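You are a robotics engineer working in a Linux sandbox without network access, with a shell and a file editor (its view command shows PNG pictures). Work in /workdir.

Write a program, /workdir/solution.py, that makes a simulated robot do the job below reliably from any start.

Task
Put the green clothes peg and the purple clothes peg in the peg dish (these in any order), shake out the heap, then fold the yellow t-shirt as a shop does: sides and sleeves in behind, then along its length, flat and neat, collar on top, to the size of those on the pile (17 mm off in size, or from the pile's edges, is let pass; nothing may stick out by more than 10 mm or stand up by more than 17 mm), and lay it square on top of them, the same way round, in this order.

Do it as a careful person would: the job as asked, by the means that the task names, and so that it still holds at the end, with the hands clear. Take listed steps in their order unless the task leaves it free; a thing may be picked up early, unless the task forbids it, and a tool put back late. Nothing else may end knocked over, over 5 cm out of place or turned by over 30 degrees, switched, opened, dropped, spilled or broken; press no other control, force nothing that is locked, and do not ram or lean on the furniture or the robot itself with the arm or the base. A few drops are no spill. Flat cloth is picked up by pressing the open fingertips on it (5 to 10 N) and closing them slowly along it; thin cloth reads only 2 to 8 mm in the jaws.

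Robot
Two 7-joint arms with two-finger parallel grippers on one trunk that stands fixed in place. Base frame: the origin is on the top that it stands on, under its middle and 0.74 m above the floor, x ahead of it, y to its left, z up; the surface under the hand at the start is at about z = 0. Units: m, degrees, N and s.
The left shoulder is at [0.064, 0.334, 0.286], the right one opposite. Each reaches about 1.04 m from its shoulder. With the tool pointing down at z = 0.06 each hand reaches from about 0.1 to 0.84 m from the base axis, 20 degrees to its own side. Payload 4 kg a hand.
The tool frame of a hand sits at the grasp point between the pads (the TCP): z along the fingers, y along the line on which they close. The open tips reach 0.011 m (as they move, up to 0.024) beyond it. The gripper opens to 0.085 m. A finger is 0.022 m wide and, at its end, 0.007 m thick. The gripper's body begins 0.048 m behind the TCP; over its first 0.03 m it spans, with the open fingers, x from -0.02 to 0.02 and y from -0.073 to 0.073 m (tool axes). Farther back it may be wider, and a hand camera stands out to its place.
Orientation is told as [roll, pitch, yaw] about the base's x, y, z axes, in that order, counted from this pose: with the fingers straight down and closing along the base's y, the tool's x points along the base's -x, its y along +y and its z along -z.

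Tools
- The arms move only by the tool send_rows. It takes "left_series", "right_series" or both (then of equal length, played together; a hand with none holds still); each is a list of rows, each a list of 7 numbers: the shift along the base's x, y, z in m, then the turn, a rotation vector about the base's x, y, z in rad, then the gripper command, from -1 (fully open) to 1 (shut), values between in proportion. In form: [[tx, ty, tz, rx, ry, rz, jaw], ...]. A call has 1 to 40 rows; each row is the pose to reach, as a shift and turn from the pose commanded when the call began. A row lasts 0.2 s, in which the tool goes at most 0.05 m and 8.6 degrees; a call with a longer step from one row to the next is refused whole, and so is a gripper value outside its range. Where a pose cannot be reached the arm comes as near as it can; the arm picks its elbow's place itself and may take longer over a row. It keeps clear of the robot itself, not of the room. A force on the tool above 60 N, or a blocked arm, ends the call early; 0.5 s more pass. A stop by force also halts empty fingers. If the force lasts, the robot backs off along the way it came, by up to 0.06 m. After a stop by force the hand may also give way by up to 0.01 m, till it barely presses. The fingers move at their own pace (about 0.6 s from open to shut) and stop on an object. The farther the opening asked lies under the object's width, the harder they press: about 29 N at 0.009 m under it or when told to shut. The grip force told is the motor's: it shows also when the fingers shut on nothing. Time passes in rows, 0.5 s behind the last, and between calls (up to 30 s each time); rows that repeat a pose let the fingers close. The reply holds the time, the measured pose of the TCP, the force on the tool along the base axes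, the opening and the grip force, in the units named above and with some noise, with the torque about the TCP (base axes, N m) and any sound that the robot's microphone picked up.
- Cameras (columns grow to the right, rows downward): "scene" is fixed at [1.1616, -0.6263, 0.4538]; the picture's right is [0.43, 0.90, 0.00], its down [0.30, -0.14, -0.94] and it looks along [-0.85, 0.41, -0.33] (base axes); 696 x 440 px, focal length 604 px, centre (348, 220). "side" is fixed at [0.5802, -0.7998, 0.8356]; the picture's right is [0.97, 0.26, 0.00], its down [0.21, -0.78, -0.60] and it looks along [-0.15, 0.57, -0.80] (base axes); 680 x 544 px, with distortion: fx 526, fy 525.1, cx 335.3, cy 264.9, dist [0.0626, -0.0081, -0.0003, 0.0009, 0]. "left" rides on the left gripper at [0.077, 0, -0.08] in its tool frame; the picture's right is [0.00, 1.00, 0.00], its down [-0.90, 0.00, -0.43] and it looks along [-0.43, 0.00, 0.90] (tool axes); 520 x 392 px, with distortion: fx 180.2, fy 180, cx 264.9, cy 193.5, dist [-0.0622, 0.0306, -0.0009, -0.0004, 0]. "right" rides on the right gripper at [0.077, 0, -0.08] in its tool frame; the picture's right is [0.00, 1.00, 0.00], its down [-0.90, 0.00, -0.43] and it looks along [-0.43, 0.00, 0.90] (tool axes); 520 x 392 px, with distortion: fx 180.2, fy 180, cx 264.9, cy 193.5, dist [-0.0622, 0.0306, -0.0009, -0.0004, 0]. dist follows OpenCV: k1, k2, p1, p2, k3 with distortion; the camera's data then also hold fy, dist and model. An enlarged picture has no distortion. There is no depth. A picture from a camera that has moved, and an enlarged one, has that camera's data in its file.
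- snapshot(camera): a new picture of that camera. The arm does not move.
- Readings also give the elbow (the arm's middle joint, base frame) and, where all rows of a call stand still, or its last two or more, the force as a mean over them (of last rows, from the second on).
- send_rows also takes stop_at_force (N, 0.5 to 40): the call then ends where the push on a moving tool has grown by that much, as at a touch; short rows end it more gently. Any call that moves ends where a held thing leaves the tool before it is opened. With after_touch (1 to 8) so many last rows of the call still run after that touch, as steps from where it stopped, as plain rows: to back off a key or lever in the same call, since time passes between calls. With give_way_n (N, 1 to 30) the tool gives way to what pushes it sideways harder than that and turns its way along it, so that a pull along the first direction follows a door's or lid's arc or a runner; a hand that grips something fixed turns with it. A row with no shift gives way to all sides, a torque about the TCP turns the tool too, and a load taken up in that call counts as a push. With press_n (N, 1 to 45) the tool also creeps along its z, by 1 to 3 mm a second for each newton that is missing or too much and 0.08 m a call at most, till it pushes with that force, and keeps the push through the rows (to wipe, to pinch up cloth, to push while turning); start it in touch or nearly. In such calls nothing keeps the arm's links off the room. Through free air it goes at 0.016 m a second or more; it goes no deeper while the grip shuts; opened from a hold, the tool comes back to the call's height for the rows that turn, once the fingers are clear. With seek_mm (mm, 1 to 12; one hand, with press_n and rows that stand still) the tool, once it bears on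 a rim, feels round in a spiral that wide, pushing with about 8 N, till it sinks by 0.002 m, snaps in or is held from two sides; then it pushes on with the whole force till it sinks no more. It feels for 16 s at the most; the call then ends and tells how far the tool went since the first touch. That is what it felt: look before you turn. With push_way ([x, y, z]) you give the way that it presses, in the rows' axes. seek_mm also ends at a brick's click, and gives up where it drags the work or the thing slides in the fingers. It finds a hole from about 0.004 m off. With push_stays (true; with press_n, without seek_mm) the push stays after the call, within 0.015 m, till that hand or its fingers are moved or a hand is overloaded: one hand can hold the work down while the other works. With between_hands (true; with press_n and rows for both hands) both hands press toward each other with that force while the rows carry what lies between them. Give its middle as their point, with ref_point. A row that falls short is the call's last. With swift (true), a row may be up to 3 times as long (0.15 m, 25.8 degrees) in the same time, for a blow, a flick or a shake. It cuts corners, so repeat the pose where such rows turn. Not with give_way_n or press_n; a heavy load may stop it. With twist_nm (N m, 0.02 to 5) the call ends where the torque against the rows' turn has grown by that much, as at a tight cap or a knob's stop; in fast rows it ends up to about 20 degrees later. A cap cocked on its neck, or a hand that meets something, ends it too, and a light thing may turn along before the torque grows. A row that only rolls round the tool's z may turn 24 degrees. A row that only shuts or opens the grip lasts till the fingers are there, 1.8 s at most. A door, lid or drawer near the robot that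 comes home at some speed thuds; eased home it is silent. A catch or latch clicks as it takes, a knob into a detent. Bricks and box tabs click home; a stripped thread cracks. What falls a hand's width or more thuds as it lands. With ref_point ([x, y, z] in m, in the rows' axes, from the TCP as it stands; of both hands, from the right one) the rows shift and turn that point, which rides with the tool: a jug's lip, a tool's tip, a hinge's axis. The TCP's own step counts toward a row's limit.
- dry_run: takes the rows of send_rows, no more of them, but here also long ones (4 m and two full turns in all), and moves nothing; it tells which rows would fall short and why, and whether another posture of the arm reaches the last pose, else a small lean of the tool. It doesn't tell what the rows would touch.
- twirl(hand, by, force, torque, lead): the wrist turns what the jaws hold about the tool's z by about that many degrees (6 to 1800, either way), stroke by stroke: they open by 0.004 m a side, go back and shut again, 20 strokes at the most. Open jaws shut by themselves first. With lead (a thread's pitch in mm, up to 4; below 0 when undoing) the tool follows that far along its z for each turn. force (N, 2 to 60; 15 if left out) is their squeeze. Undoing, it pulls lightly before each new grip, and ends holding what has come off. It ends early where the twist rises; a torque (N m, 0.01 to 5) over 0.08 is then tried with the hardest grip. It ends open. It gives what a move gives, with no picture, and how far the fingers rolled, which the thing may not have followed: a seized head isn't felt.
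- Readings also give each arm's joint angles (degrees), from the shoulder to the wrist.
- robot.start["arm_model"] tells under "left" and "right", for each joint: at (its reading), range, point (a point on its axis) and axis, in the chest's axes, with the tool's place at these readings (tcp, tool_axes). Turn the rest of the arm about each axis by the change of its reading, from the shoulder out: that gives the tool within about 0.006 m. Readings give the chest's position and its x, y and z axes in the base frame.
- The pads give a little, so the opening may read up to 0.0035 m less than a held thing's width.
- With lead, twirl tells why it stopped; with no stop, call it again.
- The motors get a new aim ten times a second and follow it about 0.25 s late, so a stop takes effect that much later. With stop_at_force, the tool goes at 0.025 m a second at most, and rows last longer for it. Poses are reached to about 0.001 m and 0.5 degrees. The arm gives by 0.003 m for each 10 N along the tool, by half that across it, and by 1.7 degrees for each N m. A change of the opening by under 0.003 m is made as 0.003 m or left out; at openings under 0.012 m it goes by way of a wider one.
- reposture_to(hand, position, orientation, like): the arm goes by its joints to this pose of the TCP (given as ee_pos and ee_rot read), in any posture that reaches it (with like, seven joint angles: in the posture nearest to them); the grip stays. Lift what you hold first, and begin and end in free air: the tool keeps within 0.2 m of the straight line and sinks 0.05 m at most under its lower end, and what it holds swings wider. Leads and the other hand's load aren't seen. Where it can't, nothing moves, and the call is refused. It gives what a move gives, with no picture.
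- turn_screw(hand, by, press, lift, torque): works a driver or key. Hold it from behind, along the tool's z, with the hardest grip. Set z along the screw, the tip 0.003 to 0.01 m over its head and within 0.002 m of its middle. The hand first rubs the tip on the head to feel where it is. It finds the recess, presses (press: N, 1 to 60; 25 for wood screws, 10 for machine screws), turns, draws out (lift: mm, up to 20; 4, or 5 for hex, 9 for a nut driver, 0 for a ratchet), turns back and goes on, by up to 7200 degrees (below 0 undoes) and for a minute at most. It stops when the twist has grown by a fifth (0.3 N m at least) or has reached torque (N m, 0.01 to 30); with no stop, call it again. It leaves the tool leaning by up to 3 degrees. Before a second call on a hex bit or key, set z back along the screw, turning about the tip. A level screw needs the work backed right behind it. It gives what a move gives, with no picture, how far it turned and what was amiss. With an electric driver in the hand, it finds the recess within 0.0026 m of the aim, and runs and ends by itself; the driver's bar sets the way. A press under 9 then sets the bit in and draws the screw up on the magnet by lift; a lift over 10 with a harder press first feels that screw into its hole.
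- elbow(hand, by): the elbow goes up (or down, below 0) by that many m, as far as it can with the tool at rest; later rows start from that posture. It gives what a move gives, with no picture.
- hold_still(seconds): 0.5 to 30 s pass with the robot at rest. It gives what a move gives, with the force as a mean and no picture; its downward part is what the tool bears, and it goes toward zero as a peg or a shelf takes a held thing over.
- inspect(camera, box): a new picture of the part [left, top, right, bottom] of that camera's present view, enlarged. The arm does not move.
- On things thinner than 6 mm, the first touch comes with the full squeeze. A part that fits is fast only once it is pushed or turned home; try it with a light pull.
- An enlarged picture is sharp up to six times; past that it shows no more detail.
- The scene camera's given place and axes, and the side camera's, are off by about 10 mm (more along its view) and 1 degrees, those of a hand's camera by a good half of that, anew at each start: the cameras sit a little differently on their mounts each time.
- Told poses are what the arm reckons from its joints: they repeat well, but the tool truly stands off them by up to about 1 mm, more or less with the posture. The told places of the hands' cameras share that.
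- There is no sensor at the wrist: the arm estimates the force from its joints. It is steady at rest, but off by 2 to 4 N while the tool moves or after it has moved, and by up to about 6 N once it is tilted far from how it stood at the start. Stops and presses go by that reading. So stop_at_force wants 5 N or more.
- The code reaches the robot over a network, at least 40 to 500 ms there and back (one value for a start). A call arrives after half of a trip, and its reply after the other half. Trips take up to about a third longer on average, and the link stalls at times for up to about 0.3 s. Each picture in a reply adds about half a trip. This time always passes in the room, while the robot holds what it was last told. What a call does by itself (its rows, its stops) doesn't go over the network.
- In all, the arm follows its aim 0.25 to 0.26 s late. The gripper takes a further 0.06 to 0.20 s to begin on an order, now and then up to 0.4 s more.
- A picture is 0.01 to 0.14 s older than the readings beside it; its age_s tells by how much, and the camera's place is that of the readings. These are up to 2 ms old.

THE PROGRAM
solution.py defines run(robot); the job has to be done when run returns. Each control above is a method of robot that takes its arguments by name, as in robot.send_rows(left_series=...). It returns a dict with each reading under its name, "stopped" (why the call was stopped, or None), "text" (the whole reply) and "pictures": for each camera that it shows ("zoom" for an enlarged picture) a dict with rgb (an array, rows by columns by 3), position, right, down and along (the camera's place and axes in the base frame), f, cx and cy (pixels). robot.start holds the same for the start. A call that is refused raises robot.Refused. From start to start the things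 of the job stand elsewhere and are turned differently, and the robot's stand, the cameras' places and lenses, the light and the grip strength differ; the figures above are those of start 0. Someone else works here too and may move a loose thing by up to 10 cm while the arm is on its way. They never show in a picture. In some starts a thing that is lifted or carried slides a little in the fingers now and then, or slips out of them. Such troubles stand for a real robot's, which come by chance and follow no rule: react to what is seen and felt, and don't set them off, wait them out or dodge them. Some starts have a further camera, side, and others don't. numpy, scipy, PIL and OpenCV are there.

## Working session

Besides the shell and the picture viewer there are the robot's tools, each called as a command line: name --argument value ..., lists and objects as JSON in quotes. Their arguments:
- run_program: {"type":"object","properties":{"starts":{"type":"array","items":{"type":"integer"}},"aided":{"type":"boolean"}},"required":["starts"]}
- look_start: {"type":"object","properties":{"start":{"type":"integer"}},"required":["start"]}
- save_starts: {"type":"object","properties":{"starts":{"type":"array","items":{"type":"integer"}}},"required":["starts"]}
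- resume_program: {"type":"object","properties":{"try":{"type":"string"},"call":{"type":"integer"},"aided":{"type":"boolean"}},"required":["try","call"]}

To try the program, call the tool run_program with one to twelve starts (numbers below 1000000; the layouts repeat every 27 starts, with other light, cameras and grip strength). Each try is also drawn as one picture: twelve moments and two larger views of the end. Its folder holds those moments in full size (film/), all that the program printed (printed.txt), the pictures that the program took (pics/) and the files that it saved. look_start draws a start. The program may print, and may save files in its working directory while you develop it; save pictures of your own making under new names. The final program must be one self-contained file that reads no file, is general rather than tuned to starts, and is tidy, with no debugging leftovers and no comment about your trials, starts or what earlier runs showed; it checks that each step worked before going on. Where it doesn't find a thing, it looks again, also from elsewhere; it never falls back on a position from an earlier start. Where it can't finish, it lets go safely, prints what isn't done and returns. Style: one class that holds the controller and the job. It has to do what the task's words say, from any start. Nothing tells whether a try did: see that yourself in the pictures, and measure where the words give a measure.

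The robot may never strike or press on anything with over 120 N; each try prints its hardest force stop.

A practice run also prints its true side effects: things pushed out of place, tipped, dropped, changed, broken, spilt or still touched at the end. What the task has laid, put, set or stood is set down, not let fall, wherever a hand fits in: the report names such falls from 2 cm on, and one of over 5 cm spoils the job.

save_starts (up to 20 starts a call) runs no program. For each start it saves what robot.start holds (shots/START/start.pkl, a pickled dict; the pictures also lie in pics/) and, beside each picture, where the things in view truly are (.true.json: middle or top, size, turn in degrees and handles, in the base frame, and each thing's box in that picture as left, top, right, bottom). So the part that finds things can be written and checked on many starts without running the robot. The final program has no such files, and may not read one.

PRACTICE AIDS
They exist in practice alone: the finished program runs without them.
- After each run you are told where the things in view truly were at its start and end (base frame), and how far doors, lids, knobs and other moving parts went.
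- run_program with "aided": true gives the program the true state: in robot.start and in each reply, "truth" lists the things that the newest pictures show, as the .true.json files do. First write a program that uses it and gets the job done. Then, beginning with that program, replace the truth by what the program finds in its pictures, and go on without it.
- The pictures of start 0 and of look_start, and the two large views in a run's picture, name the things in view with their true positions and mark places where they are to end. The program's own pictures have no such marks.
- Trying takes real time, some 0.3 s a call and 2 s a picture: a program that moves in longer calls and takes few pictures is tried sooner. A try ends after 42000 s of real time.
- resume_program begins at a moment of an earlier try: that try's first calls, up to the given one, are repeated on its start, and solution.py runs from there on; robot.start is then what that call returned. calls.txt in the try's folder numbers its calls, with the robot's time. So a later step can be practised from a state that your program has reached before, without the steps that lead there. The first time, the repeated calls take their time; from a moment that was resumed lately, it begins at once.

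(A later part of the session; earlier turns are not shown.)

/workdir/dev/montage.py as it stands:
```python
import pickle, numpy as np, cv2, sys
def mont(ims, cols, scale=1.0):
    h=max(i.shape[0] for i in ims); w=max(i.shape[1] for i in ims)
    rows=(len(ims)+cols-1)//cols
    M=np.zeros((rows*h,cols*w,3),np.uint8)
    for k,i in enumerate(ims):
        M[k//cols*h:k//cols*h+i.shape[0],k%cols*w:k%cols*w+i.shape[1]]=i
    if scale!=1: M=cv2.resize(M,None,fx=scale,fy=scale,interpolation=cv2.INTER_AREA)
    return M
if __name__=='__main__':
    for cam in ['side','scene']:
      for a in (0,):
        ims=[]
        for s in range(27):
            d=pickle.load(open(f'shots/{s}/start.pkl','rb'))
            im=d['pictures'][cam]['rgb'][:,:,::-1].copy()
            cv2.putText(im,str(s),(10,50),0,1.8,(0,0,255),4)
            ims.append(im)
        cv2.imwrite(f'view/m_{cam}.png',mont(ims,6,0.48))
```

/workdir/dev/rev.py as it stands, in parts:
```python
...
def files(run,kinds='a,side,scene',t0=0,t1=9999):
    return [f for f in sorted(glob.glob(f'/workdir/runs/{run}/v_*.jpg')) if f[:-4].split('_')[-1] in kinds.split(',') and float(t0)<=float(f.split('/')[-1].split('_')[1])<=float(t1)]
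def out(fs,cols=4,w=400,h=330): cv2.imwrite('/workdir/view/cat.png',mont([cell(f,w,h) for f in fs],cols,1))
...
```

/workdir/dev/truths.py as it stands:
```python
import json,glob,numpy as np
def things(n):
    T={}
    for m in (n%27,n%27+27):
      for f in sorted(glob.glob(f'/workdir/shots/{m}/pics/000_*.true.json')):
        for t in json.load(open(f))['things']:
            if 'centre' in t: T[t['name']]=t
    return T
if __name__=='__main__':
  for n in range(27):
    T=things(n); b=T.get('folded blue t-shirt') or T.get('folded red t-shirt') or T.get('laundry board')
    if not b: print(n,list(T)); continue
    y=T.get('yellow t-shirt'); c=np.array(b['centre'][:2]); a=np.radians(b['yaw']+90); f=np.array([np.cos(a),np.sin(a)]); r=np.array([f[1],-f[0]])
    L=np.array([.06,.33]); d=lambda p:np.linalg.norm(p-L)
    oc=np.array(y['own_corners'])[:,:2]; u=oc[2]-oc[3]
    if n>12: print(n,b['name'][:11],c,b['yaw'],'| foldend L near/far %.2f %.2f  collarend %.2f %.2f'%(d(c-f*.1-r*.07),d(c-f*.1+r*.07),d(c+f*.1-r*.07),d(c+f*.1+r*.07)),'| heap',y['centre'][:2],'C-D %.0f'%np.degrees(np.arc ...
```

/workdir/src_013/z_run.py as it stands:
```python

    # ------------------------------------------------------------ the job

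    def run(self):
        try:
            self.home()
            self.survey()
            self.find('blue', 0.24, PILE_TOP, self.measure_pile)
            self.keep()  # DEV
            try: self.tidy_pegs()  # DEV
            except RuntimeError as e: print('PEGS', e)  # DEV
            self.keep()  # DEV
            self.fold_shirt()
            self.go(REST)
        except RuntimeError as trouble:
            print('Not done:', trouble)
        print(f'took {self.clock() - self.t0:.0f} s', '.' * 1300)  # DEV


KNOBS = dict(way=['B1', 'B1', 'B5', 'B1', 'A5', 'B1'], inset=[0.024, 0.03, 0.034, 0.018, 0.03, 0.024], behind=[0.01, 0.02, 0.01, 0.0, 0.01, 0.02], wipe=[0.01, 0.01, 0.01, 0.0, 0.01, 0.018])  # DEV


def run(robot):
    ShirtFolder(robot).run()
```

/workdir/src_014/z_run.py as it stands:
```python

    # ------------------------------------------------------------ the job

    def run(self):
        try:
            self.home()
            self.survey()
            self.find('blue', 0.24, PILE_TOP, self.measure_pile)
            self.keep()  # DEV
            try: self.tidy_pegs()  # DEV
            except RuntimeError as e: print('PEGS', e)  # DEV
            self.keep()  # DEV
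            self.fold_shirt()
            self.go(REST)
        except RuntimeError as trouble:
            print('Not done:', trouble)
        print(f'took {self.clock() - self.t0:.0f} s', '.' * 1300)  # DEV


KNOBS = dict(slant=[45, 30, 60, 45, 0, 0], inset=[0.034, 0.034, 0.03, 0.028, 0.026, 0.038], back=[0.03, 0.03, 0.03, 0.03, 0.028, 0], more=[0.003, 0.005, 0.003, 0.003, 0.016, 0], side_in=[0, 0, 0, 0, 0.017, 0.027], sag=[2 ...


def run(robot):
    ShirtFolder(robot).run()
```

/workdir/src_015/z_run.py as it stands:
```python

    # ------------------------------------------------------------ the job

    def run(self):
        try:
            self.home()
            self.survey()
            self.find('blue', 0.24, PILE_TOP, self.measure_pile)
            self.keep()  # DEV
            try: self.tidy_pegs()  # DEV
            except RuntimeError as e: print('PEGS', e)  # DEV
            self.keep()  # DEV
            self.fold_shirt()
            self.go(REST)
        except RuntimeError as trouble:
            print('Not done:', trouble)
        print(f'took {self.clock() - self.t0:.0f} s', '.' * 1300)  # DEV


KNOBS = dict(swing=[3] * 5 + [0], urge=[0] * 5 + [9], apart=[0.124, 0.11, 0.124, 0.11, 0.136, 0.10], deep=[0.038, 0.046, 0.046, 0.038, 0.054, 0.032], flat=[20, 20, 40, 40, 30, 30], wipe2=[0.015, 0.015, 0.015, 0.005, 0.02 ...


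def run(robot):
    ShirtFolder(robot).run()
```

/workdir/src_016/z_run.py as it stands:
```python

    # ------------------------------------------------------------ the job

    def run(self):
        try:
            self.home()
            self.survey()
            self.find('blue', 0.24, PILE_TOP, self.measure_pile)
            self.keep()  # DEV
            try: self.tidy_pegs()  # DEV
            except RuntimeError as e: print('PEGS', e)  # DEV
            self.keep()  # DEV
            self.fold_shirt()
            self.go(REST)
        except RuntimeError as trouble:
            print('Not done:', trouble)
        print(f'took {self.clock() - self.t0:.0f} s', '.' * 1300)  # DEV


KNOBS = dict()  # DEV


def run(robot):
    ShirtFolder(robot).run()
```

```bash
cd /workdir/dev; python3 rev.py 017_start147 a 0 9999; W=170 ./lg 017_start147 | grep -E "shirt|lay |span|fetch" | cut -c1-200 | head -40
```

```text
17
[580s t=163.9] shirt [ 0.4831 0.2593 324.7663] body [0.0694 0.2624 0.2734] sleeves 0.27336726708775 hem False up False [(2.82, 0.336, 0.248, 104, 98, 0.059), (2.97, 0.28,
[589s t=163.9] lay 0.7874464088956326 [([ 0.6385, 0.3117, -131.0442]), ([ 0.5156, 0.1637, 48.9558])] [0.2782 0.2 0. ]
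[993s t=196.3] span 0.4800000000000001
[1371s t=213.6] shirt [ 0.5661 0.2094 185.4954] body [0.0033 0.1195 0.1275] sleeves 0.12750551897025383 hem True up True [(0.46, 0.312, 0.307, 108, 95, 0.139), (2.23, 0.3
[1377s t=213.6] lay 2.8188241205794027 [([ 0.5276, 0.3482, 185.383 ]), ([ 0.5515, 0.0696, 183.4861])] [ 0.5052 0.229 -150. ]
[1720s t=247.4] span 0.298
[1984s t=266.1] shirt [ 0.5246 0.238 207.6744] body [0.0008 0.0137 0.0167] sleeves 0.02325711198709307 hem True up False [(0.46, 0.318, 0.313, 98, 99, 0.162), (2.05, 0.30
 File "solution.py", line 1485, in tidy_shirt
 return self.fold_shirt()
 File "solution.py", line 1475, in fold_shirt
[3259s t=420.9] shirt [ 0.1363 0.011 317.6367] body [0.0939 0.2459 0.2583] sleeves 0.2583309465692542 hem False up False [(1.84, 0.312, 0.295, 91, 115, 0.005), (2.23, 0.3
[3267s t=420.9] lay 0.8638064514159706 [([ 0.349 , -0.0031, -171.881 ]), ([ 0.1308, -0.0344, 8.119 ])] [0.2782 0.2 0. ]
[3862s t=454.6] span 0.2857438429376141
[4457s t=475.3] shirt [ 0.2961 0.3823 298.1726] body [0.0405 0.1506 0.1785] sleeves 0.17849982764258948 hem False up False [(2.78, 0.282, 0.245, 94, 128, 0.038), (3.0, 0.
[4465s t=475.3] lay 0.6365532094672982 [([ 0.4492, 0.3708, -117.5702]), ([ 0.2877, 0.0575, 62.4298])] [0.2782 0.2 0. ]
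[4854s t=507.0] span 0.4609871730623697
[5196s t=524.5] shirt [ 0.4272 -0.0175 102.2291] body [0.0377 0.141 0.1624] sleeves 0.1624083537875097 hem False up True [(1.66, 0.296, 0.275, 110, 120, 0.084), (2.6, 0.3
[5205s t=524.5] lay 0.7135782050301237 [([ 0.2723, 0.3699, -68.108 ]), ([ 0.3984, 0.0401, 111.892 ])] [0.2782 0.2 0. ]
[5566s t=560.4] span 0.4800000000000001
[6152s t=577.3] shirt [ 0.194 0.0837 44.6618] body [0.068 0.1235 0.1435] sleeves 0.14352325439453126 hem False up True [(1.31, 0.288, 0.273, 86, 97, 0.088), (2.38, 0.286,
[6159s t=577.3] lay 0.6919003804412838 [([ 0.2848, 0.3954, -95.6696]), ([ 0.2545, 0.0097, 84.3304])] [0.2782 0.2 0. ]
[6335s t=606.4] shirt [ 0.1708 0.0785 41.4844] body [0.0679 0.124 0.1643] sleeves 0.1643440525117453 hem False up True [(2.08, 0.266, 0.259, 113, 94, 0.134), (2.6, 0.33, 
[6344s t=606.4] lay 0.7579761745894128 [([ 0.2496, 0.398 , -90.3913]), ([ 0.25 , 0.0024, 89.6087])] [0.2782 0.2 0. ]
[6517s t=640.7] shirt [ 0.1735 0.0818 41.0104] body [0.0692 0.1203 0.1602] sleeves 0.16023680059484688 hem False up True [(2.29, 0.26, 0.253, 111, 97, 0.094), (2.72, 0.33
[6528s t=640.7] lay 0.6490040188625172 [([ 0.4483, 0.1495, 133.1383]), ([ 0.2353, 0.3888, -46.8617])] [ 0.6668 0.2505 -165. ]
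[6828s t=676.9] span 0.3943442906618422
[7109s t=694.1] shirt [0.4714 0.1684 4.8339] body [0.0161 0.0723 0.087 ] sleeves 0.11621491468817255 hem False up True [(1.42, 0.286, 0.273, 85, 103, 0.106)]
[7113s t=694.1] lay 0.669932697667457 [([ 0.6669, 0.3616, -124.2332]), ([ 0.4678, 0.0462, 55.7668])] [0.2782 0.2 0. ]
[7466s t=718.1] span 0.47328295591443614
[7836s t=734.9] shirt [ 0.2164 0.01 51.7112] body [0.0382 0.1199 0.1621] sleeves 0.1621016793607012 hem True up True [(0.94, 0.3, 0.287, 93, 102, 0.116), (1.57, 0.32, 0.3
[7839s t=734.9] lay 1.980602586725734 [([ 0.4871, 0.0966, 121.4117]), ([ 0.2718, -0.0589, 125.7622])] [ 0.5052 0.229 -150. ]
[8142s t=765.1] span 0.298
[8328s t=781.0] shirt [ 0.5513 0.2441 215.2531] body [0.0134 0.0271 0.034 ] sleeves 0.06459530626461958 hem True up True [(0.7, 0.302, 0.292, 96, 88, 0.106), (2.08, 0.286
[8337s t=781.0] lay 3.5368346555046526 [([ 0.4439, 0.3452, 206.9386]), ([ 0.5794, 0.1129, 211.9338])] [ 0.2698 0.0835 30. ]
[8578s t=811.8] span 0.29800000000000004
[8854s t=827.2] shirt [ 0.231 0.0567 29.9031] body [0.0093 0.0212 0.0234] sleeves 0.09196314473841942 hem True up False [(0.71, 0.302, 0.296, 87, 102, 0.122), (2.2, 0.308
[8868s t=827.2] lay 3.5113474695319713 [([ 0.1994, 0.2002, 33.8473]), ([ 0.3286, -0.0388, 30.7278])] [ 0.2698 0.0835 30. ]
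[9327s t=865.2] span 0.29799999999999993
 File "solution.py", line 1485, in tidy_shirt
 return self.fold_shirt()
```

View /workdir/view/cat.png

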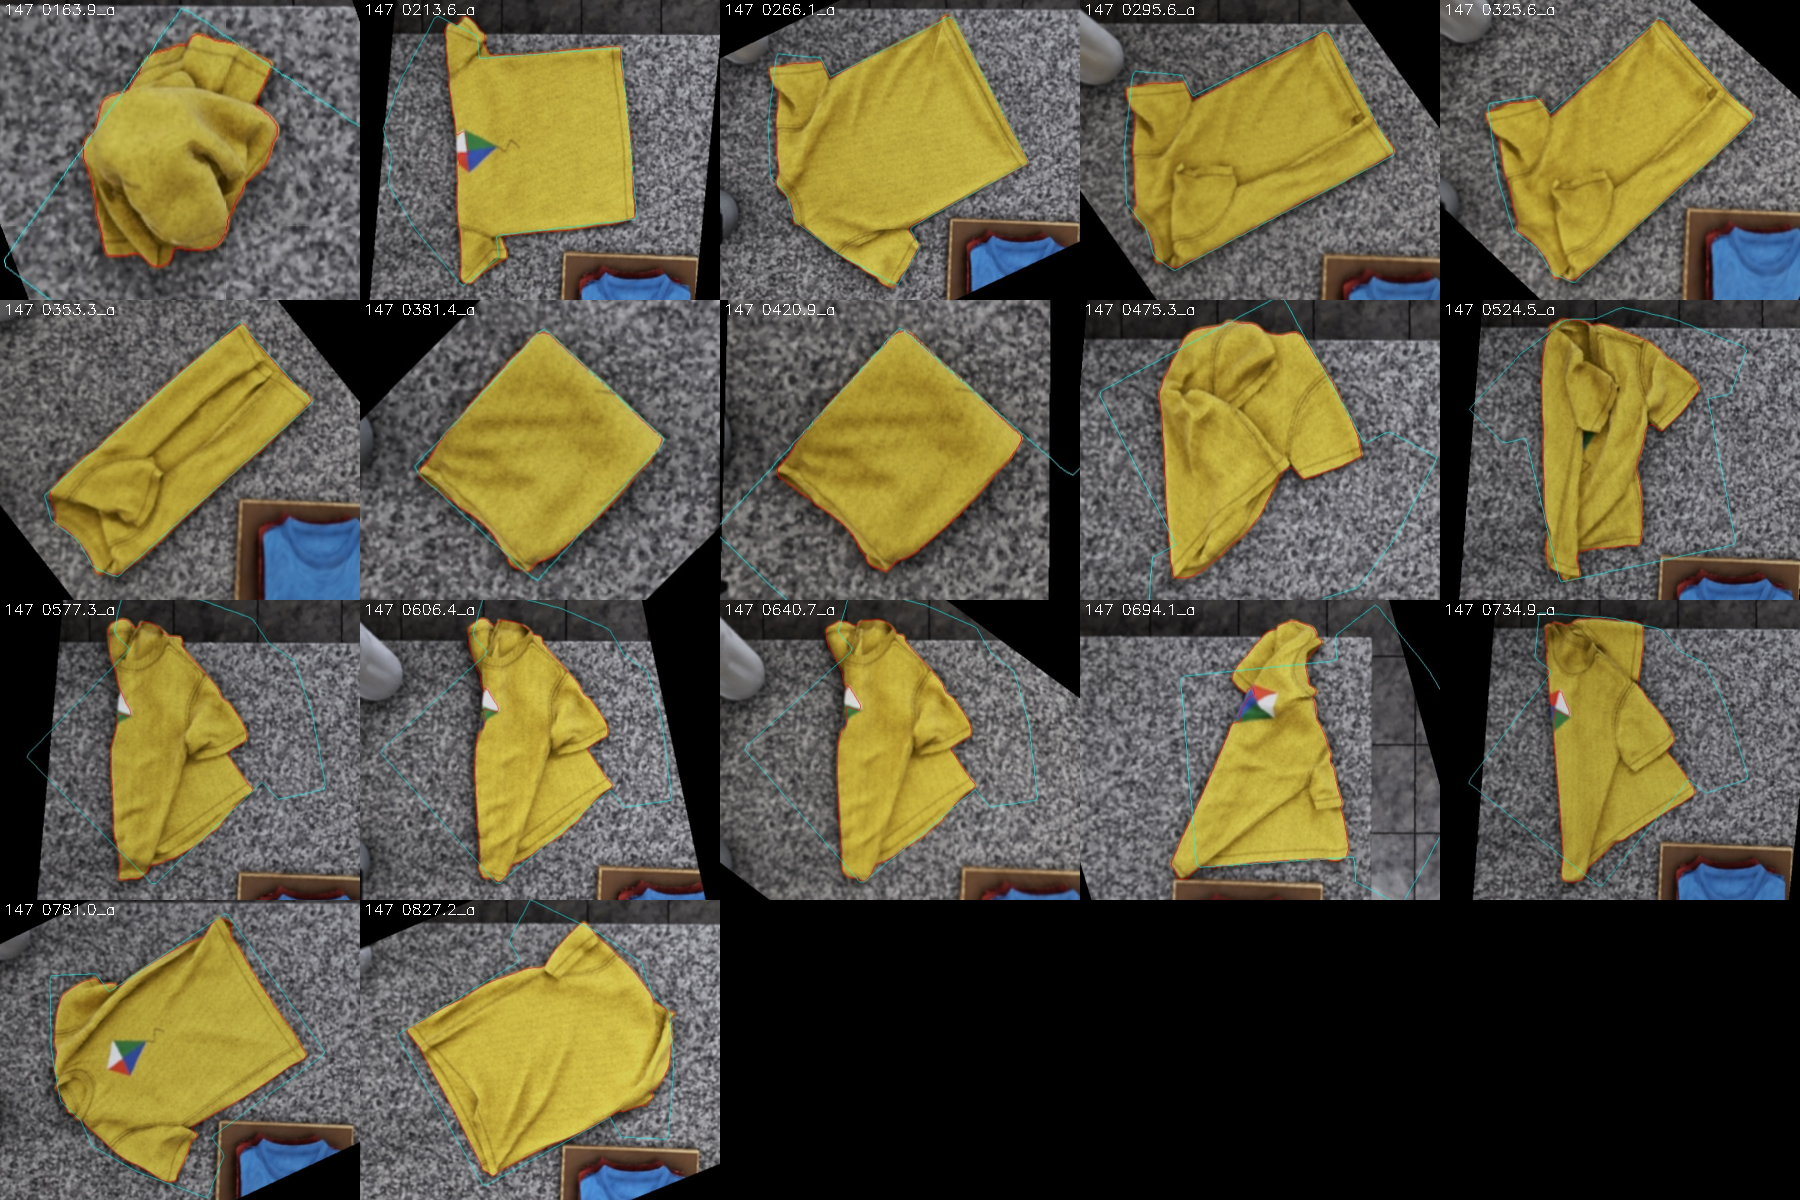

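```bash
cd /workdir/dev; python3 rev.py 017_start47 a 540 1350; W=220 ./lg 017_start47 | grep -E "\] (shirt|lay |span|fetch)" | cut -c1-200 | tail -42; grep -n "put_peg" ../runs/017_start47/log.txt | cut -c1-420 | head -14
```

```text
18
[1431s t=250.3] lay 3.0209057176370524 [([ 0.459 , -0.3236, 52.4818]), ([ 0.2419, -0.1447, 49.5874])] [ 0.4802 -0.2165 150. ]
[1755s t=282.0] span 0.298
[2020s t=297.6] shirt [ 0.5011 -0.2283 153.7229] body [0.0012 0.0034 0.0148] sleeves 0.014808334536785001 hem True up False [(0.33, 0.31, 0.307, 92, 98, 0.089), (2.19, 0.326, 0.313, 95, 136, 0.016)]
[5235s t=582.9] shirt [ 0.2955 -0.397 234.173 ] body [0.0693 0.1509 0.2537] sleeves 0.2776218305671841 hem False up False [(2.4, 0.318, 0.296, 132, 105, 0.005), (2.57, 0.242, 0.238, 94, 87, 0.074)]
[5240s t=582.9] lay 1.1927254492084969 [([ 0.363 , -0.4657, -170.4348]), ([ 0.2129, -0.4903, 9.5652])] [ 0.5288 -0.0462 -135. ]
[5833s t=613.1] span 0.3765006888593152
[6236s t=630.1] shirt [ 0.5495 -0.317 128.8452] body [0.0377 0.1076 0.1298] sleeves 0.12980943525636973 hem False up True [(2.12, 0.33, 0.313, 95, 102, 0.009), (3.77, 0.292, 0.206, 102, 105, 0.011)]
[6239s t=630.1] lay 0.513469624186295 [([ 0.6386, -0.2009, 175.6183]), ([ 0.2786, -0.1667, -4.3817])] [ 0.4359 -0.0103 -120. ]
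[6469s t=658.4] span 0.42857268381496794
[6805s t=675.5] shirt [ 0.6204 -0.1019 178.1064] body [0.0345 0.0943 0.1504] sleeves 0.16027095416451478 hem False up False [(2.61, 0.306, 0.267, 114, 65, 0.012), (3.91, 0.224, 0.207, 108, 117, 0.118)
[6809s t=675.5] lay 0.4464611199251336 [([ 0.6196, -0.124 , 145.2553]), ([ 0.3168, 0.0812, -34.7447])] [ 0.4359 -0.0103 -120. ]
[7136s t=706.7] span 0.41098550330385475
[7551s t=723.8] shirt [ 0.1622 -0.0163 334.1142] body [0.0198 0.0783 0.0877] sleeves 0.08772881713702146 hem False up False [(2.32, 0.354, 0.325, 107, 102, 0.058), (2.77, 0.252, 0.237, 106, 106, 0.088
[7557s t=723.8] lay 0.505321726783621 [([ 0.512 , -0.176 , 138.3265]), ([ 0.2285, 0.0827, -41.6735])] [ 0.4359 -0.0103 -120. ]
[7898s t=759.2] span 0.46863747414984996
[8189s t=777.2] shirt [ 0.2255 -0.0138 328.5482] body [0.0337 0.0942 0.118 ] sleeves 0.15990433681440677 hem False up False [(2.31, 0.268, 0.246, 83, 109, 0.137), (3.38, 0.324, 0.25, 109, 107, 0.006)]
[8195s t=777.2] lay 0.4483955409275554 [([ 0.4682, -0.2403, 117.6574]), ([ 0.2876, 0.0882, -62.3426])] [ 0.4359 -0.0103 -120. ]
[8529s t=811.7] span 0.4786376300262274
[8913s t=831.8] shirt [ 0.5357 -0.0106 192.1421] body [0.023 0.103 0.1215] sleeves 0.12304152998741222 hem False up True [(2.49, 0.346, 0.285, 88, 105, 0.142), (2.99, 0.344, 0.322, 105, 128, 0.016)]
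[8919s t=831.8] lay 0.5173079732950846 [([ 0.5511, -0.0856, 151.6206]), ([ 0.2085, 0.1075, -28.3794])] [ 0.4359 -0.0103 -120. ]
[9409s t=866.0] span 0.48000000000000004
[9800s t=884.3] shirt [ 0.6155 -0.1021 170.0555] body [0.0386 0.0855 0.1032] sleeves 0.10320251851989283 hem False up True [(2.24, 0.342, 0.307, 62, 111, 0.121), (3.26, 0.344, 0.321, 111, 137, 0.013)]
[9807s t=884.3] lay 0.4639530613893271 [([ 0.553 , -0.1837, 132.3004]), ([ 0.2784, 0.1012, -47.6996])] [ 0.4359 -0.0103 -120. ]
[10171s t=916.8] span 0.4800000000000001
[10509s t=933.9] shirt [ 0.4633 0.0284 236.8794] body [0.0454 0.2044 0.2115] sleeves 0.2208617218144818 hem False up True [(1.79, 0.336, 0.315, 57, 108, 0.166), (2.24, 0.324, 0.294, 108, 101, 0.013)]
[10513s t=933.9] lay 0.5644273838369344 [([ 0.5711, -0.0909, -165.1228]), ([ 0.3405, -0.1544, 14.8772])] [ 0.5522 -0.0766 -150. ]
[10775s t=965.3] shirt [ 0.5651 0.0127 185.9801] body [0.0517 0.1484 0.163 ] sleeves 0.16298074792158262 hem False up True [(1.71, 0.332, 0.311, 64, 113, 0.056), (2.29, 0.318, 0.29, 113, 113, 0.01)]
[10779s t=965.3] lay 0.5595175201752356 [([ 0.5104, -0.1391, -174.957 ]), ([ 0.3438, -0.1553, 5.043 ])] [ 0.4359 -0.0103 -120. ]
[11109s t=992.5] span 0.20315118209548907
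[11533s t=1012.9] shirt [ 0.403 0.0407 262.0387] body [0.043 0.0846 0.0933] sleeves 0.1004206306510932 hem False up False [(2.98, 0.304, 0.265, 116, 138, 0.014), (3.88, 0.254, 0.25, 108, 138, 0.012)]
[11540s t=1012.9] lay 0.4768374298649214 [([ 0.5034, -0.2545, 124.9249]), ([ 0.3324, 0.0064, -55.0751])] [ 0.4359 -0.0103 -120. ]
[12033s t=1040.2] span 0.328075094695496
[12712s t=1096.2] shirt [ 0.2747 -0.2365 53.1848] body [0.0018 0.0131 0.0291] sleeves 0.10009038762730246 hem True up False [(0.67, 0.31, 0.305, 114, 100, 0.118), (2.46, 0.306, 0.252, 100, 84, 0.014)]
[12713s t=1096.2] lay 0.2790827399982262 [([ 0.5775, -0.1117, -176.6754]), ([ 0.1894, -0.1338, 3.3246])] [ 0.5288 -0.0462 -135. ]
[13077s t=1125.4] span 0.4800000000000001
[13692s t=1143.8] shirt [ 0.391 -0.238 57.6025] body [0.0084 0.0405 0.0554] sleeves 0.05544304013505715 hem False up False [(1.42, 0.322, 0.274, 85, 101, 0.117), (2.26, 0.296, 0.274, 135, 64, 0.043)]
[13695s t=1143.8] lay 3.1609191475692473 [([ 0.2789, -0.132 , 48.8448]), ([ 0.5405, -0.2517, 74.01 ])] [ 0.4802 -0.2165 150. ]
[13878s t=1172.5] span 0.29800000000000004
[14072s t=1189.0] shirt [ 0.16 -0.0453 344.8089] body [0.0013 0.0158 0.0173] sleeves 0.017297510023878273 hem True up True [(0.43, 0.312, 0.306, 95, 103, 0.147), (2.23, 0.334, 0.32, 94, 110, 0.012)]
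[14076s t=1189.0] lay 3.0969097434089328 [([ 0.1491, -0.1871, -10.3445]), ([ 0.2204, 0.081 , -12.9468])] [ 0.4802 -0.2165 150. ]
[14219s t=1213.7] span 0.29583996590895734
[14456s t=1230.7] shirt [ 0.5247 -0.2398 150.6786] body [0.0021 0.0092 0.0178] sleeves 0.03790367719287186 hem True up False [(0.38, 0.316, 0.312, 104, 94, 0.142), (2.26, 0.296, 0.261, 94, 101, 0.022)
21:[208s t=78.7]    put_peg 1 r [0.095, -0.645, 0.066, 1.825, 2.381, 50.849, 0.036] F[0.7, 0.9, 1.3] g0.0364 J[-39, 39, 67, 127, -50, 51, 11]
22:[213s t=81.3]    put_peg 2 r [0.097, -0.643, 0.016, 1.825, 2.381, 50.849, 0.036] F[0.7, -0.3, 1.4] g0.0364 J[-45, 44, 59, 129, -61, 45, 19]
23:[218s t=82.5]    put_peg 3 r [0.097, -0.643, 0.016, 1.825, 2.381, 50.849, 0.0] F[1.1, 0.4, 0.3] g0.0177 J[-45, 44, 59, 129, -60, 45, 19]
24:[221s t=83.5]    put_peg 2 r [0.097, -0.643, 0.054, 1.825, 2.381, 50.849, 0.0] F[0.1, 1.3, 0.4] g0.0177 J[-40, 39, 66, 128, -52, 50, 13]
29:[247s t=91.9]    put_peg 3 r [0.221, -0.694, 0.02, -2.427, 1.763, 144.0, 0.026] F[1.0, 0.2, 2.5] g0.0255 J[-38, 42, 40, 113, -38, 41, 65]
30:[250s t=93.1]    put_peg 3 r [0.223, -0.696, 0.08, -2.427, 1.763, 144.0, 0.026] F[0.2, 0.7, -0.4] g0.0255 J[-34, 35, 45, 110, -31, 49, 60]
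36:[276s t=104.1]    put_peg 1 r [0.154, -0.65, 0.065, 0.0, 0.0, 65.683, 0.024] F[0.9, 1.1, -0.2] g0.0245 J[-31, 35, 60, 126, -46, 44, 8]
37:[282s t=106.3]    put_peg 2 r [0.154, -0.65, 0.015, 0.0, 0.0, 65.683, 0.024] F[-0.4, 0.1, 1.3] g0.0245 J[-35, 38, 55, 127, -52, 40, 13] SHORT stopped in row 2 (right hand): the force on the tool changed by as much as was asked; the commanded pose now lies on the row's line, as far along as the tool go [[0.154, -0.6514, 0.0602]] ['left_joint angles: [14.4, 1.2, -3.2, 85.8, 18.3, 88.6, -47.5]', 'right_joint angles: 
38:[286s t=107.5]    put_peg 3 r [0.154, -0.651, 0.037, 0.05, -0.132, 65.9, 0.024] F[-0.4, 0.2, 0.5] g0.0245 J[-35, 38, 55, 127, -51, 40, 13]
39:[291s t=108.7]    put_peg 3 r [0.154, -0.651, 0.097, 0.05, -0.132, 65.9, 0.024] F[0.5, 1.1, 0.4] g0.0245 J[-27, 31, 64, 124, -39, 48, 3]
45:[315s t=118.3]    put_peg 1 r [0.154, -0.651, 0.065, 0.0, 0.0, 65.496, 0.024] F[0.4, 2.1, 0.3] g0.0235 J[-32, 34, 59, 126, -45, 43, 7]
46:[321s t=120.5]    put_peg 2 r [0.154, -0.651, 0.015, 0.0, 0.0, 65.496, 0.024] F[-0.6, 1.6, 1.1] g0.0235 J[-35, 37, 54, 127, -51, 39, 12] SHORT stopped in row 2 (right hand): the force on the tool changed by as much as was asked; the commanded pose now lies on the row's line, as far along as the tool go [[0.1544, -0.6508, 0.0601]] ['left_joint angles: [14.4, 1.2, -3.2, 85.8, 18.3, 88.6, -47.5]', 'right_joint angles
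47:[326s t=121.7]    put_peg 3 r [0.154, -0.651, 0.037, 0.133, 0.049, 65.3, 0.024] F[-0.5, 1.6, 1.6] g0.0235 J[-35, 37, 54, 127, -51, 39, 12]
48:[330s t=122.9]    put_peg 3 r [0.154, -0.651, 0.097, 0.133, 0.049, 65.3, 0.024] F[0.2, 1.3, -0.4] g0.0235 J[-28, 30, 63, 124, -38, 47, 2]
```

View /workdir/view/cat.png

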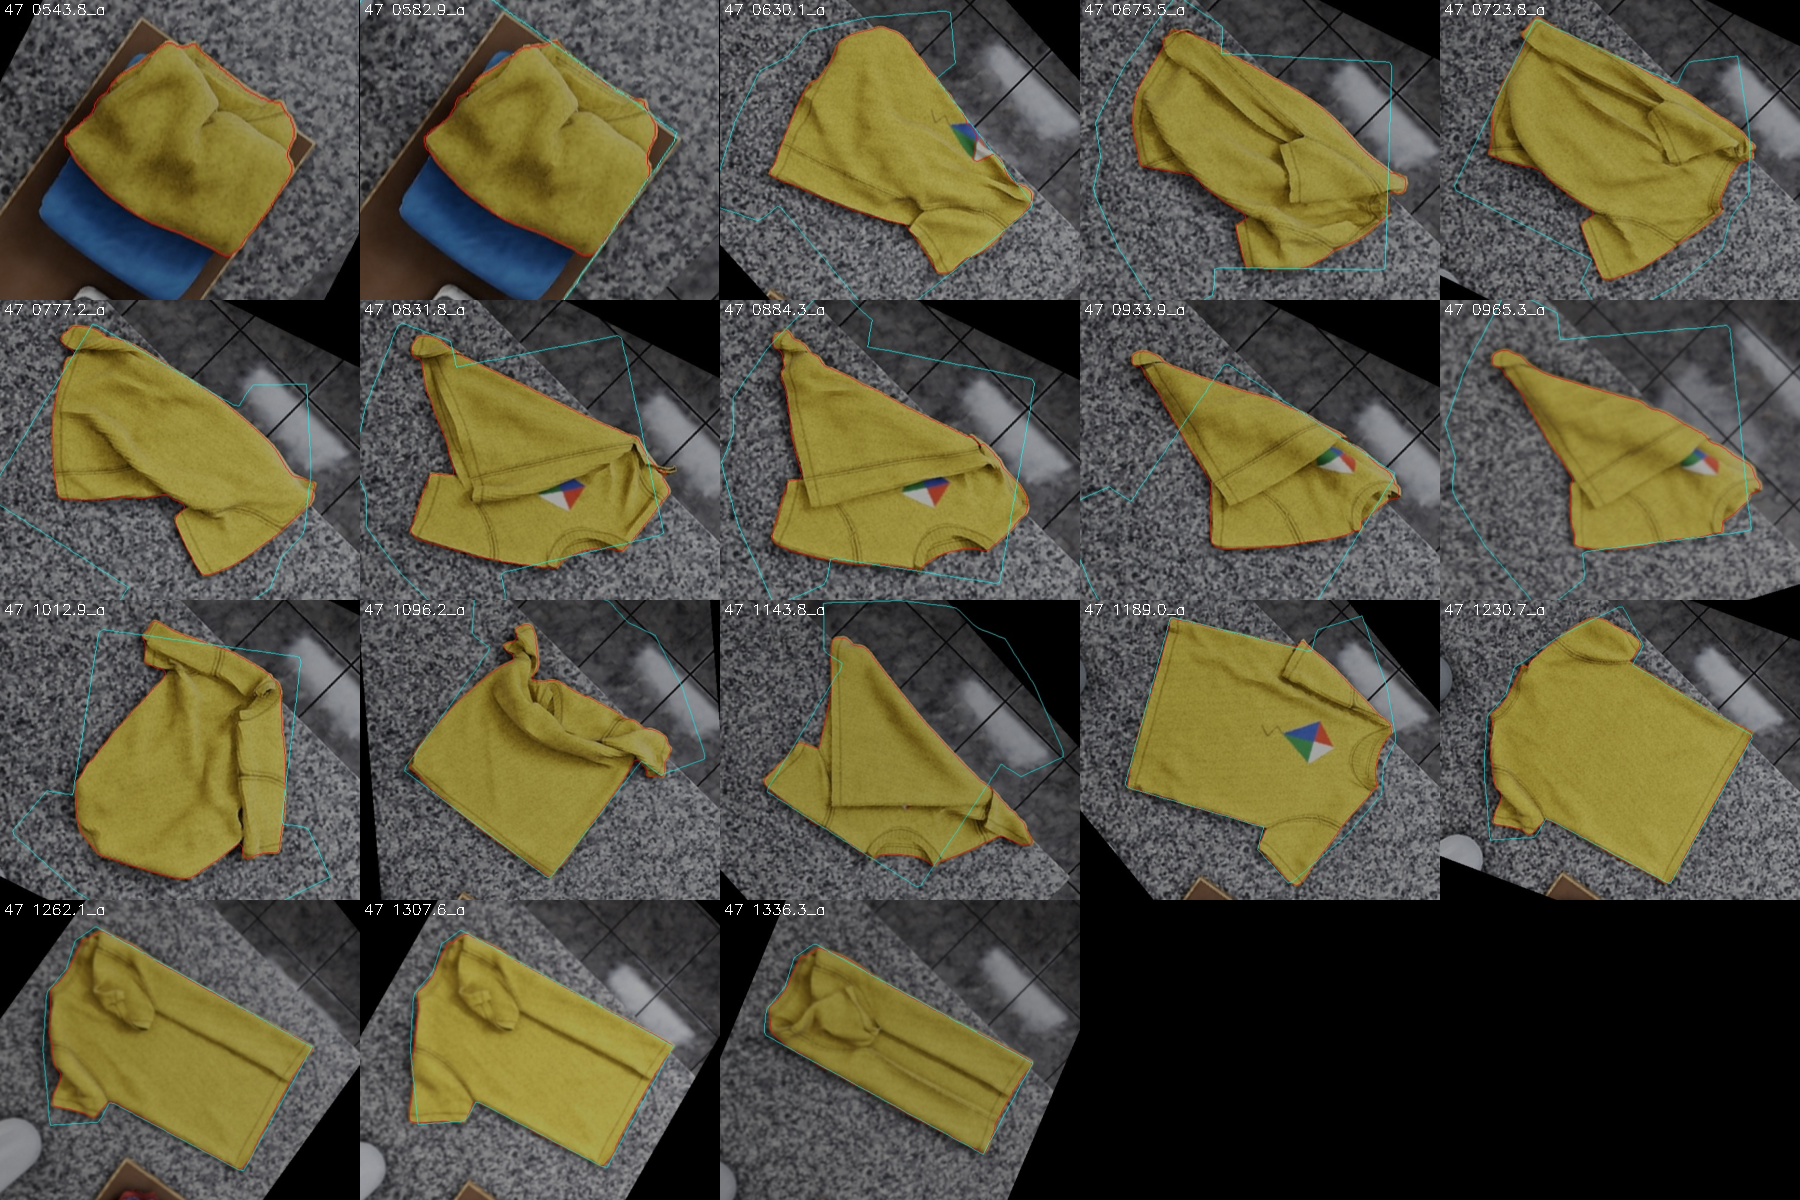

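```bash
cd /workdir; sed -n 14,72p runs/017_start47/log.txt | grep -v "    go" | sed 's/  */ /g' | cut -c1-230; ls runs/017_start47/pics | sed -n 14,45p | tr '\n' ' '; grep -n -E "^(5[0-9]|6[0-9]|7[0-9]) " runs/017_start47/calls.txt | cut -c1-100; python3 -c "
import sys; sys.path.insert(0,'dev')
from truths import things
for k,v in things(20).items(): print(k,{a:b for a,b in v.items() if a in('centre','size','yaw','top_z')})"
```

```text
[173s t=63.5] dish [ 0.2143 -0.7036 144. ] 1.0715616
[192s t=70.6] dish [ 0.2133 -0.7046 144. ] 1.0707304
[192s t=70.6] pegs {'green': array([ 0.0988, -0.6434, 52.5224]), 'purple': array([ 0.1548, -0.6508, 65.5254])} ['green', 'purple']
[192s t=70.6] put green
[208s t=78.7] put_peg 1 r [0.095, -0.645, 0.066, 1.825, 2.381, 50.849, 0.036] F[0.7, 0.9, 1.3] g0.0364 J[-39, 39, 67, 127, -50, 51, 11]
[213s t=81.3] put_peg 2 r [0.097, -0.643, 0.016, 1.825, 2.381, 50.849, 0.036] F[0.7, -0.3, 1.4] g0.0364 J[-45, 44, 59, 129, -61, 45, 19]
[218s t=82.5] put_peg 3 r [0.097, -0.643, 0.016, 1.825, 2.381, 50.849, 0.0] F[1.1, 0.4, 0.3] g0.0177 J[-45, 44, 59, 129, -60, 45, 19]
[221s t=83.5] put_peg 2 r [0.097, -0.643, 0.054, 1.825, 2.381, 50.849, 0.0] F[0.1, 1.3, 0.4] g0.0177 J[-40, 39, 66, 128, -52, 50, 13]
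[229s t=86.5] lower_peg 12 r [0.189, -0.671, 0.062, -2.427, 1.763, 144.0, 0.0] F[-0.1, -0.3, 0.5] g0.0177 J[-36, 34, 44, 118, -32, 43, 65]
[234s t=87.6] dish [ 0.2123 -0.7036 145. ] 0.78668034
[238s t=88.8] lower_peg 2 r [0.221, -0.694, 0.054, -2.427, 1.763, 144.0, 0.0] F[-1.0, 2.1, 0.1] g0.0177 J[-36, 38, 43, 111, -33, 46, 61]
[243s t=90.7] lower_peg 1 r [0.221, -0.694, 0.02, -2.427, 1.763, 144.0, 0.0] F[1.4, 0.4, 2.8] g0.0177 J[-38, 42, 40, 113, -38, 41, 65]
[247s t=91.9] put_peg 3 r [0.221, -0.694, 0.02, -2.427, 1.763, 144.0, 0.026] F[1.0, 0.2, 2.5] g0.0255 J[-38, 42, 40, 113, -38, 41, 65]
[250s t=93.1] put_peg 3 r [0.223, -0.696, 0.08, -2.427, 1.763, 144.0, 0.026] F[0.2, 0.7, -0.4] g0.0255 J[-34, 35, 45, 110, -31, 49, 60]
[259s t=95.9] dish [ 0.2143 -0.7026 144. ] 1.0752305
[259s t=95.9] pegs {'green': array([ 0.2208, -0.6934, 143.5314]), 'purple': array([ 0.1549, -0.6507, 65.8371])} ['purple']
[259s t=95.9] put purple
[276s t=104.1] put_peg 1 r [0.154, -0.65, 0.065, 0.0, 0.0, 65.683, 0.024] F[0.9, 1.1, -0.2] g0.0245 J[-31, 35, 60, 126, -46, 44, 8]
[282s t=106.3] put_peg 2 r [0.154, -0.65, 0.015, 0.0, 0.0, 65.683, 0.024] F[-0.4, 0.1, 1.3] g0.0245 J[-35, 38, 55, 127, -52, 40, 13] SHORT stopped in row 2 (right hand): the force on the tool changed by as much as was asked; the c
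[286s t=107.5] put_peg 3 r [0.154, -0.651, 0.037, 0.05, -0.132, 65.9, 0.024] F[-0.4, 0.2, 0.5] g0.0245 J[-35, 38, 55, 127, -51, 40, 13]
[291s t=108.7] put_peg 3 r [0.154, -0.651, 0.097, 0.05, -0.132, 65.9, 0.024] F[0.5, 1.1, 0.4] g0.0245 J[-27, 31, 64, 124, -39, 48, 3]
[301s t=111.5] dish [ 0.2153 -0.7016 144. ] 1.0760388
[301s t=111.5] pegs {'green': array([ 0.2213, -0.6926, 143.8633]), 'purple': array([ 0.1556, -0.6498, 65.5487])} ['purple']
[301s t=111.5] put purple
[315s t=118.3] put_peg 1 r [0.154, -0.651, 0.065, 0.0, 0.0, 65.496, 0.024] F[0.4, 2.1, 0.3] g0.0235 J[-32, 34, 59, 126, -45, 43, 7]
[321s t=120.5] put_peg 2 r [0.154, -0.651, 0.015, 0.0, 0.0, 65.496, 0.024] F[-0.6, 1.6, 1.1] g0.0235 J[-35, 37, 54, 127, -51, 39, 12] SHORT stopped in row 2 (right hand): the force on the tool changed by as much as was asked; the 
[326s t=121.7] put_peg 3 r [0.154, -0.651, 0.037, 0.133, 0.049, 65.3, 0.024] F[-0.5, 1.6, 1.6] g0.0235 J[-35, 37, 54, 127, -51, 39, 12]
[330s t=122.9] put_peg 3 r [0.154, -0.651, 0.097, 0.133, 0.049, 65.3, 0.024] F[0.2, 1.3, -0.4] g0.0235 J[-28, 30, 63, 124, -38, 47, 2]
[341s t=125.7] dish [ 0.2143 -0.7016 144. ] 1.0747715
[341s t=125.7] pegs {'green': array([ 0.221 , -0.6928, 143.5383]), 'purple': array([ 0.1554, -0.6504, 65.7466])} ['purple']
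[341s t=125.7] put purple
[359s t=132.0] put_peg 1 r [0.154, -0.65, 0.065, 0.0, 0.0, 65.489, 0.024] F[0.7, 1.3, 0.2] g0.0245 J[-31, 34, 58, 126, -44, 43, 6]
[366s t=134.2] put_peg 2 r [0.154, -0.65, 0.015, 0.0, 0.0, 65.489, 0.024] F[0.3, 1.4, 3.1] g0.0245 J[-35, 37, 53, 127, -50, 39, 11] SHORT stopped in row 2 (right hand): the force on the tool changed by as much as was asked; the co
[371s t=135.4] put_peg 3 r [0.154, -0.65, 0.037, -0.174, -0.14, 65.4, 0.024] F[0.3, 0.8, 2.7] g0.0245 J[-35, 37, 53, 127, -50, 39, 11]
[375s t=136.6] put_peg 3 r [0.154, -0.65, 0.097, -0.174, -0.14, 65.4, 0.024] F[-1.0, 2.5, -0.1] g0.0245 J[-27, 30, 63, 124, -38, 47, 1]
[389s t=139.3] dish [ 0.2143 -0.7016 144. ] 1.0749364
[389s t=139.3] pegs {'green': array([ 0.2209, -0.6929, 143.7478]), 'purple': array([ 0.1553, -0.6504, 65.6847])} ['purple']
[389s t=139.3] put purple
[405s t=145.9] put_peg 1 r [0.158, -0.644, 0.065, 0.0, 0.0, 65.523, 0.024] F[-0.5, 1.4, 0.9] g0.0245 J[-31, 33, 58, 127, -44, 42, 6]
[413s t=148.5] put_peg 2 r [0.158, -0.644, 0.015, 0.0, 0.0, 65.523, 0.024] F[0.8, 1.0, 2.0] g0.0245 J[-38, 39, 48, 129, -55, 35, 15]
[417s t=149.7] put_peg 3 r [0.158, -0.644, 0.015, 0.0, 0.0, 65.523, 0.0] F[0.5, 0.5, 1.4] g0.0177 J[-38, 39, 48, 129, -55, 35, 15]
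[420s t=150.7] put_peg 2 r [0.158, -0.644, 0.054, 0.0, 0.0, 65.523, 0.0] F[0.6, 1.3, -0.1] g0.0177 J[-33, 34, 55, 127, -45, 41, 7]
[433s t=153.3] lower_peg 10 r [0.173, -0.69, 0.062, 0.0, 0.0, 144.0, 0.0] F[-0.1, 0.9, -0.3] g0.0177 J[-47, 31, 35, 118, -29, 39, 66]
[441s t=154.5] dish [ 0.2163 -0.7036 143. ] 0.7909379
[446s t=155.6] lower_peg 2 r [0.2, -0.71, 0.054, 0.0, 0.0, 144.0, 0.0] F[-0.6, 1.8, 0.2] g0.0177 J[-45, 35, 34, 113, -29, 40, 63]
[456s t=158.0] lower_peg 1 r [0.2, -0.71, 0.02, 0.0, 0.0, 144.0, 0.0] F[-1.2, 1.1, 3.2] g0.0177 J[-48, 38, 31, 114, -33, 36, 65] SHORT stopped in row 1 (right hand): the force on the tool changed by as much as was asked; the comma
[462s t=159.2] put_peg 3 r [0.199, -0.709, 0.022, -0.045, 0.279, 144.2, 0.024] F[-0.6, 1.1, 3.5] g0.0235 J[-48, 38, 31, 114, -33, 36, 65]
[466s t=160.2] put_peg 2 r [0.199, -0.71, 0.082, -0.045, 0.279, 144.2, 0.024] F[0.9, -0.5, 0.6] g0.0235 J[-44, 31, 36, 112, -26, 44, 60]
012_left.png 013_right.json 013_right.png 016_left.json 016_left.png 017_right.json 017_right.png 021_left.json 021_left.png 022_right.json 022_right.png 026_left.json 026_left.png 027_right.json 027_right.png 031_left.json 031_left.png 032_right.json 032_right.png 036_right.json 036_right.png 037_zoom.json 037_zoom.png 040_right.json 040_right.png 041_zoom.json 041_zoom.png 046_right.json 046_right.png 047_zoom.json 047_zoom.png 050_right.json 50:50 78.7 s send_rows
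51:51 81.3 s send_rows
52:52 82.5 s send_rows
53:53 83.5 s send_rows
54:54 86.5 s send_rows
55:55 87.6 s hold_still
56:56 87.7 s snapshot
57:57 88.8 s send_rows
58:58 90.7 s send_rows
59:59 91.9 s send_rows
60:60 93.1 s send_rows
61:61 94.8 s send_rows
62:62 95.9 s hold_still
63:63 96.0 s snapshot
64:64 96.2 s inspect
65:65 101.5 s send_rows
66:66 102.5 s hold_still
67:67 102.7 s snapshot
68:68 104.1 s send_rows
69:69 106.3 s send_rows
70:70 107.5 s send_rows
71:71 108.7 s send_rows
72:72 110.4 s send_rows
73:73 111.5 s hold_still
74:74 111.6 s snapshot
75:75 111.9 s inspect
76:76 115.7 s send_rows
77:77 116.8 s hold_still
78:78 116.9 s snapshot
79:79 118.3 s send_rows
green clothes peg {'centre': [0.097, -0.642, 0.018], 'size': [0.012, 0.072, 0.018], 'yaw': -66.0}
purple clothes peg {'centre': [0.154, -0.649, 0.018], 'size': [0.012, 0.072, 0.018], 'yaw': 129.0}
yellow t-shirt {'centre': [0.544, -0.288, 0.032], 'top_z': 0.111}
folded blue t-shirt {'centre': [0.275, -0.525, 0.043], 'size': [0.189, 0.229, 0.021], 'yaw': -35.0}
folded red t-shirt {'centre': [0.275, -0.513, 0.022], 'size': [0.189, 0.229, 0.021], 'yaw': -37.0}
laundry board {'centre': [0.243, -0.566, 0.006], 'size': [0.24, 0.36, 0.012], 'yaw': -36.0}
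peg dish {'centre': [0.212, -0.704, 0.027], 'size': [0.11, 0.08, 0.03], 'yaw': -36.0}
```

```bash
cd /workdir; grep -n "WAIST" src_016/*.py | cut -c1-200; grep -n "KNOBS =" src_016/z_run.py; grep -rn "elbow(" src_0*/ dev/*.py runs/00*/solution.py | head -5; for r in runs/016_* runs/017_*; do echo $r $(grep -E "\] (strip|folded)" $r/log.txt | tail -2 | cut -d']' -f2- | tr '\n' ' '); done; cd dev; python3 - <<'E'
import rev,glob,re
fs=[]
for r in sorted(glob.glob('/workdir/runs/01[67]_*')):
    L=[l for l in open(r+'/log.txt') if '] folded' in l]
    if not L: continue
    t=float(re.search(r't=([0-9.]*)',L[-1])[1]); fs+=rev.files(r.split('/')[-1],'a,scene',t-.5,t+.5)
rev.out(fs,6,320,270)
E
```

```text
src_016/d_things.py:24:CREASE, WAIST = 0.088, 0.232    # the sides are folded in at x = -CREASE and CREASE, the hem is folded up at y = WAIST
src_016/d_things.py:25:PACKET = along(mirrored([(0, WAIST), (0.092, WAIST), (0.092, LENGTH), (0, LENGTH)]), 0.01)
src_016/d_things.py:39:DOUBLE = Step(folded_in(-1, 1), [(-0.073, 0.022, 0), (0.073, 0.022, 0)], (0, WAIST), 0.4)
src_016/d_things.py:40:STACK = Step(PACKET, [(-0.062, WAIST + DEEP, 0), (0.062, WAIST + DEEP, 0)], None, 1.5)
src_016/f_cloth.py:342:            line = y.max() - (LENGTH - WAIST) + self.knob('shorter', 0)
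20:KNOBS = dict()  # DEV
runs/016_start144 strip 0.0010851275575817327 0.4411290620870493 0.23312906208704928 folded [-0.0952 0.2309] [0.0957 0.4458]
runs/016_start190
runs/016_start223 strip -0.0012108678172194633 0.4408362617599568 0.23283626175995684 folded [-0.0969 0.2309] [0.0949 0.4501]
runs/016_start27 strip 0.00022419179590744704 0.4411296161419927 0.2331296161419927 folded [-0.0966 0.2288] [0.0961 0.4473]
runs/016_start31 strip -0.003666079789347951 0.435940456745155 0.22794045674515503 folded [-0.0991 0.2307] [0.098 0.4388]
runs/016_start48 strip -0.001760132777522066 0.4357280661844861 0.22772806618448613 folded [-0.0945 0.2309] [0.0966 0.4441]
runs/017_start147 strip -0.0005375019537228897 0.44228011957357655 0.23128011957357655 folded [-0.0952 0.2288] [0.0945 0.4453]
runs/017_start29 strip 0.0010794098015389124 0.4334737980150651 0.2224737980150651 folded [-0.0957 0.2279] [0.0983 0.4418]
runs/017_start35 strip 0.0013337873853626419 0.44277046332058445 0.23177046332058446 folded [-0.0964 0.2295] [0.0965 0.4387]
runs/017_start47 strip 0.0016313987554223972 0.4364910215962325 0.2254910215962325 folded [-0.094 0.2287] [0.0934 0.4403]
runs/017_start53 strip 0.000935333311632627 0.44073990010923336 0.22973990010923337 folded [-0.0959 0.2252] [0.0937 0.4507]
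runs/017_start55 strip -0.0002615854665307937 0.4433374028120559 0.23233740281205592 folded [-0.095 0.2294] [0.0967 0.4433]
```

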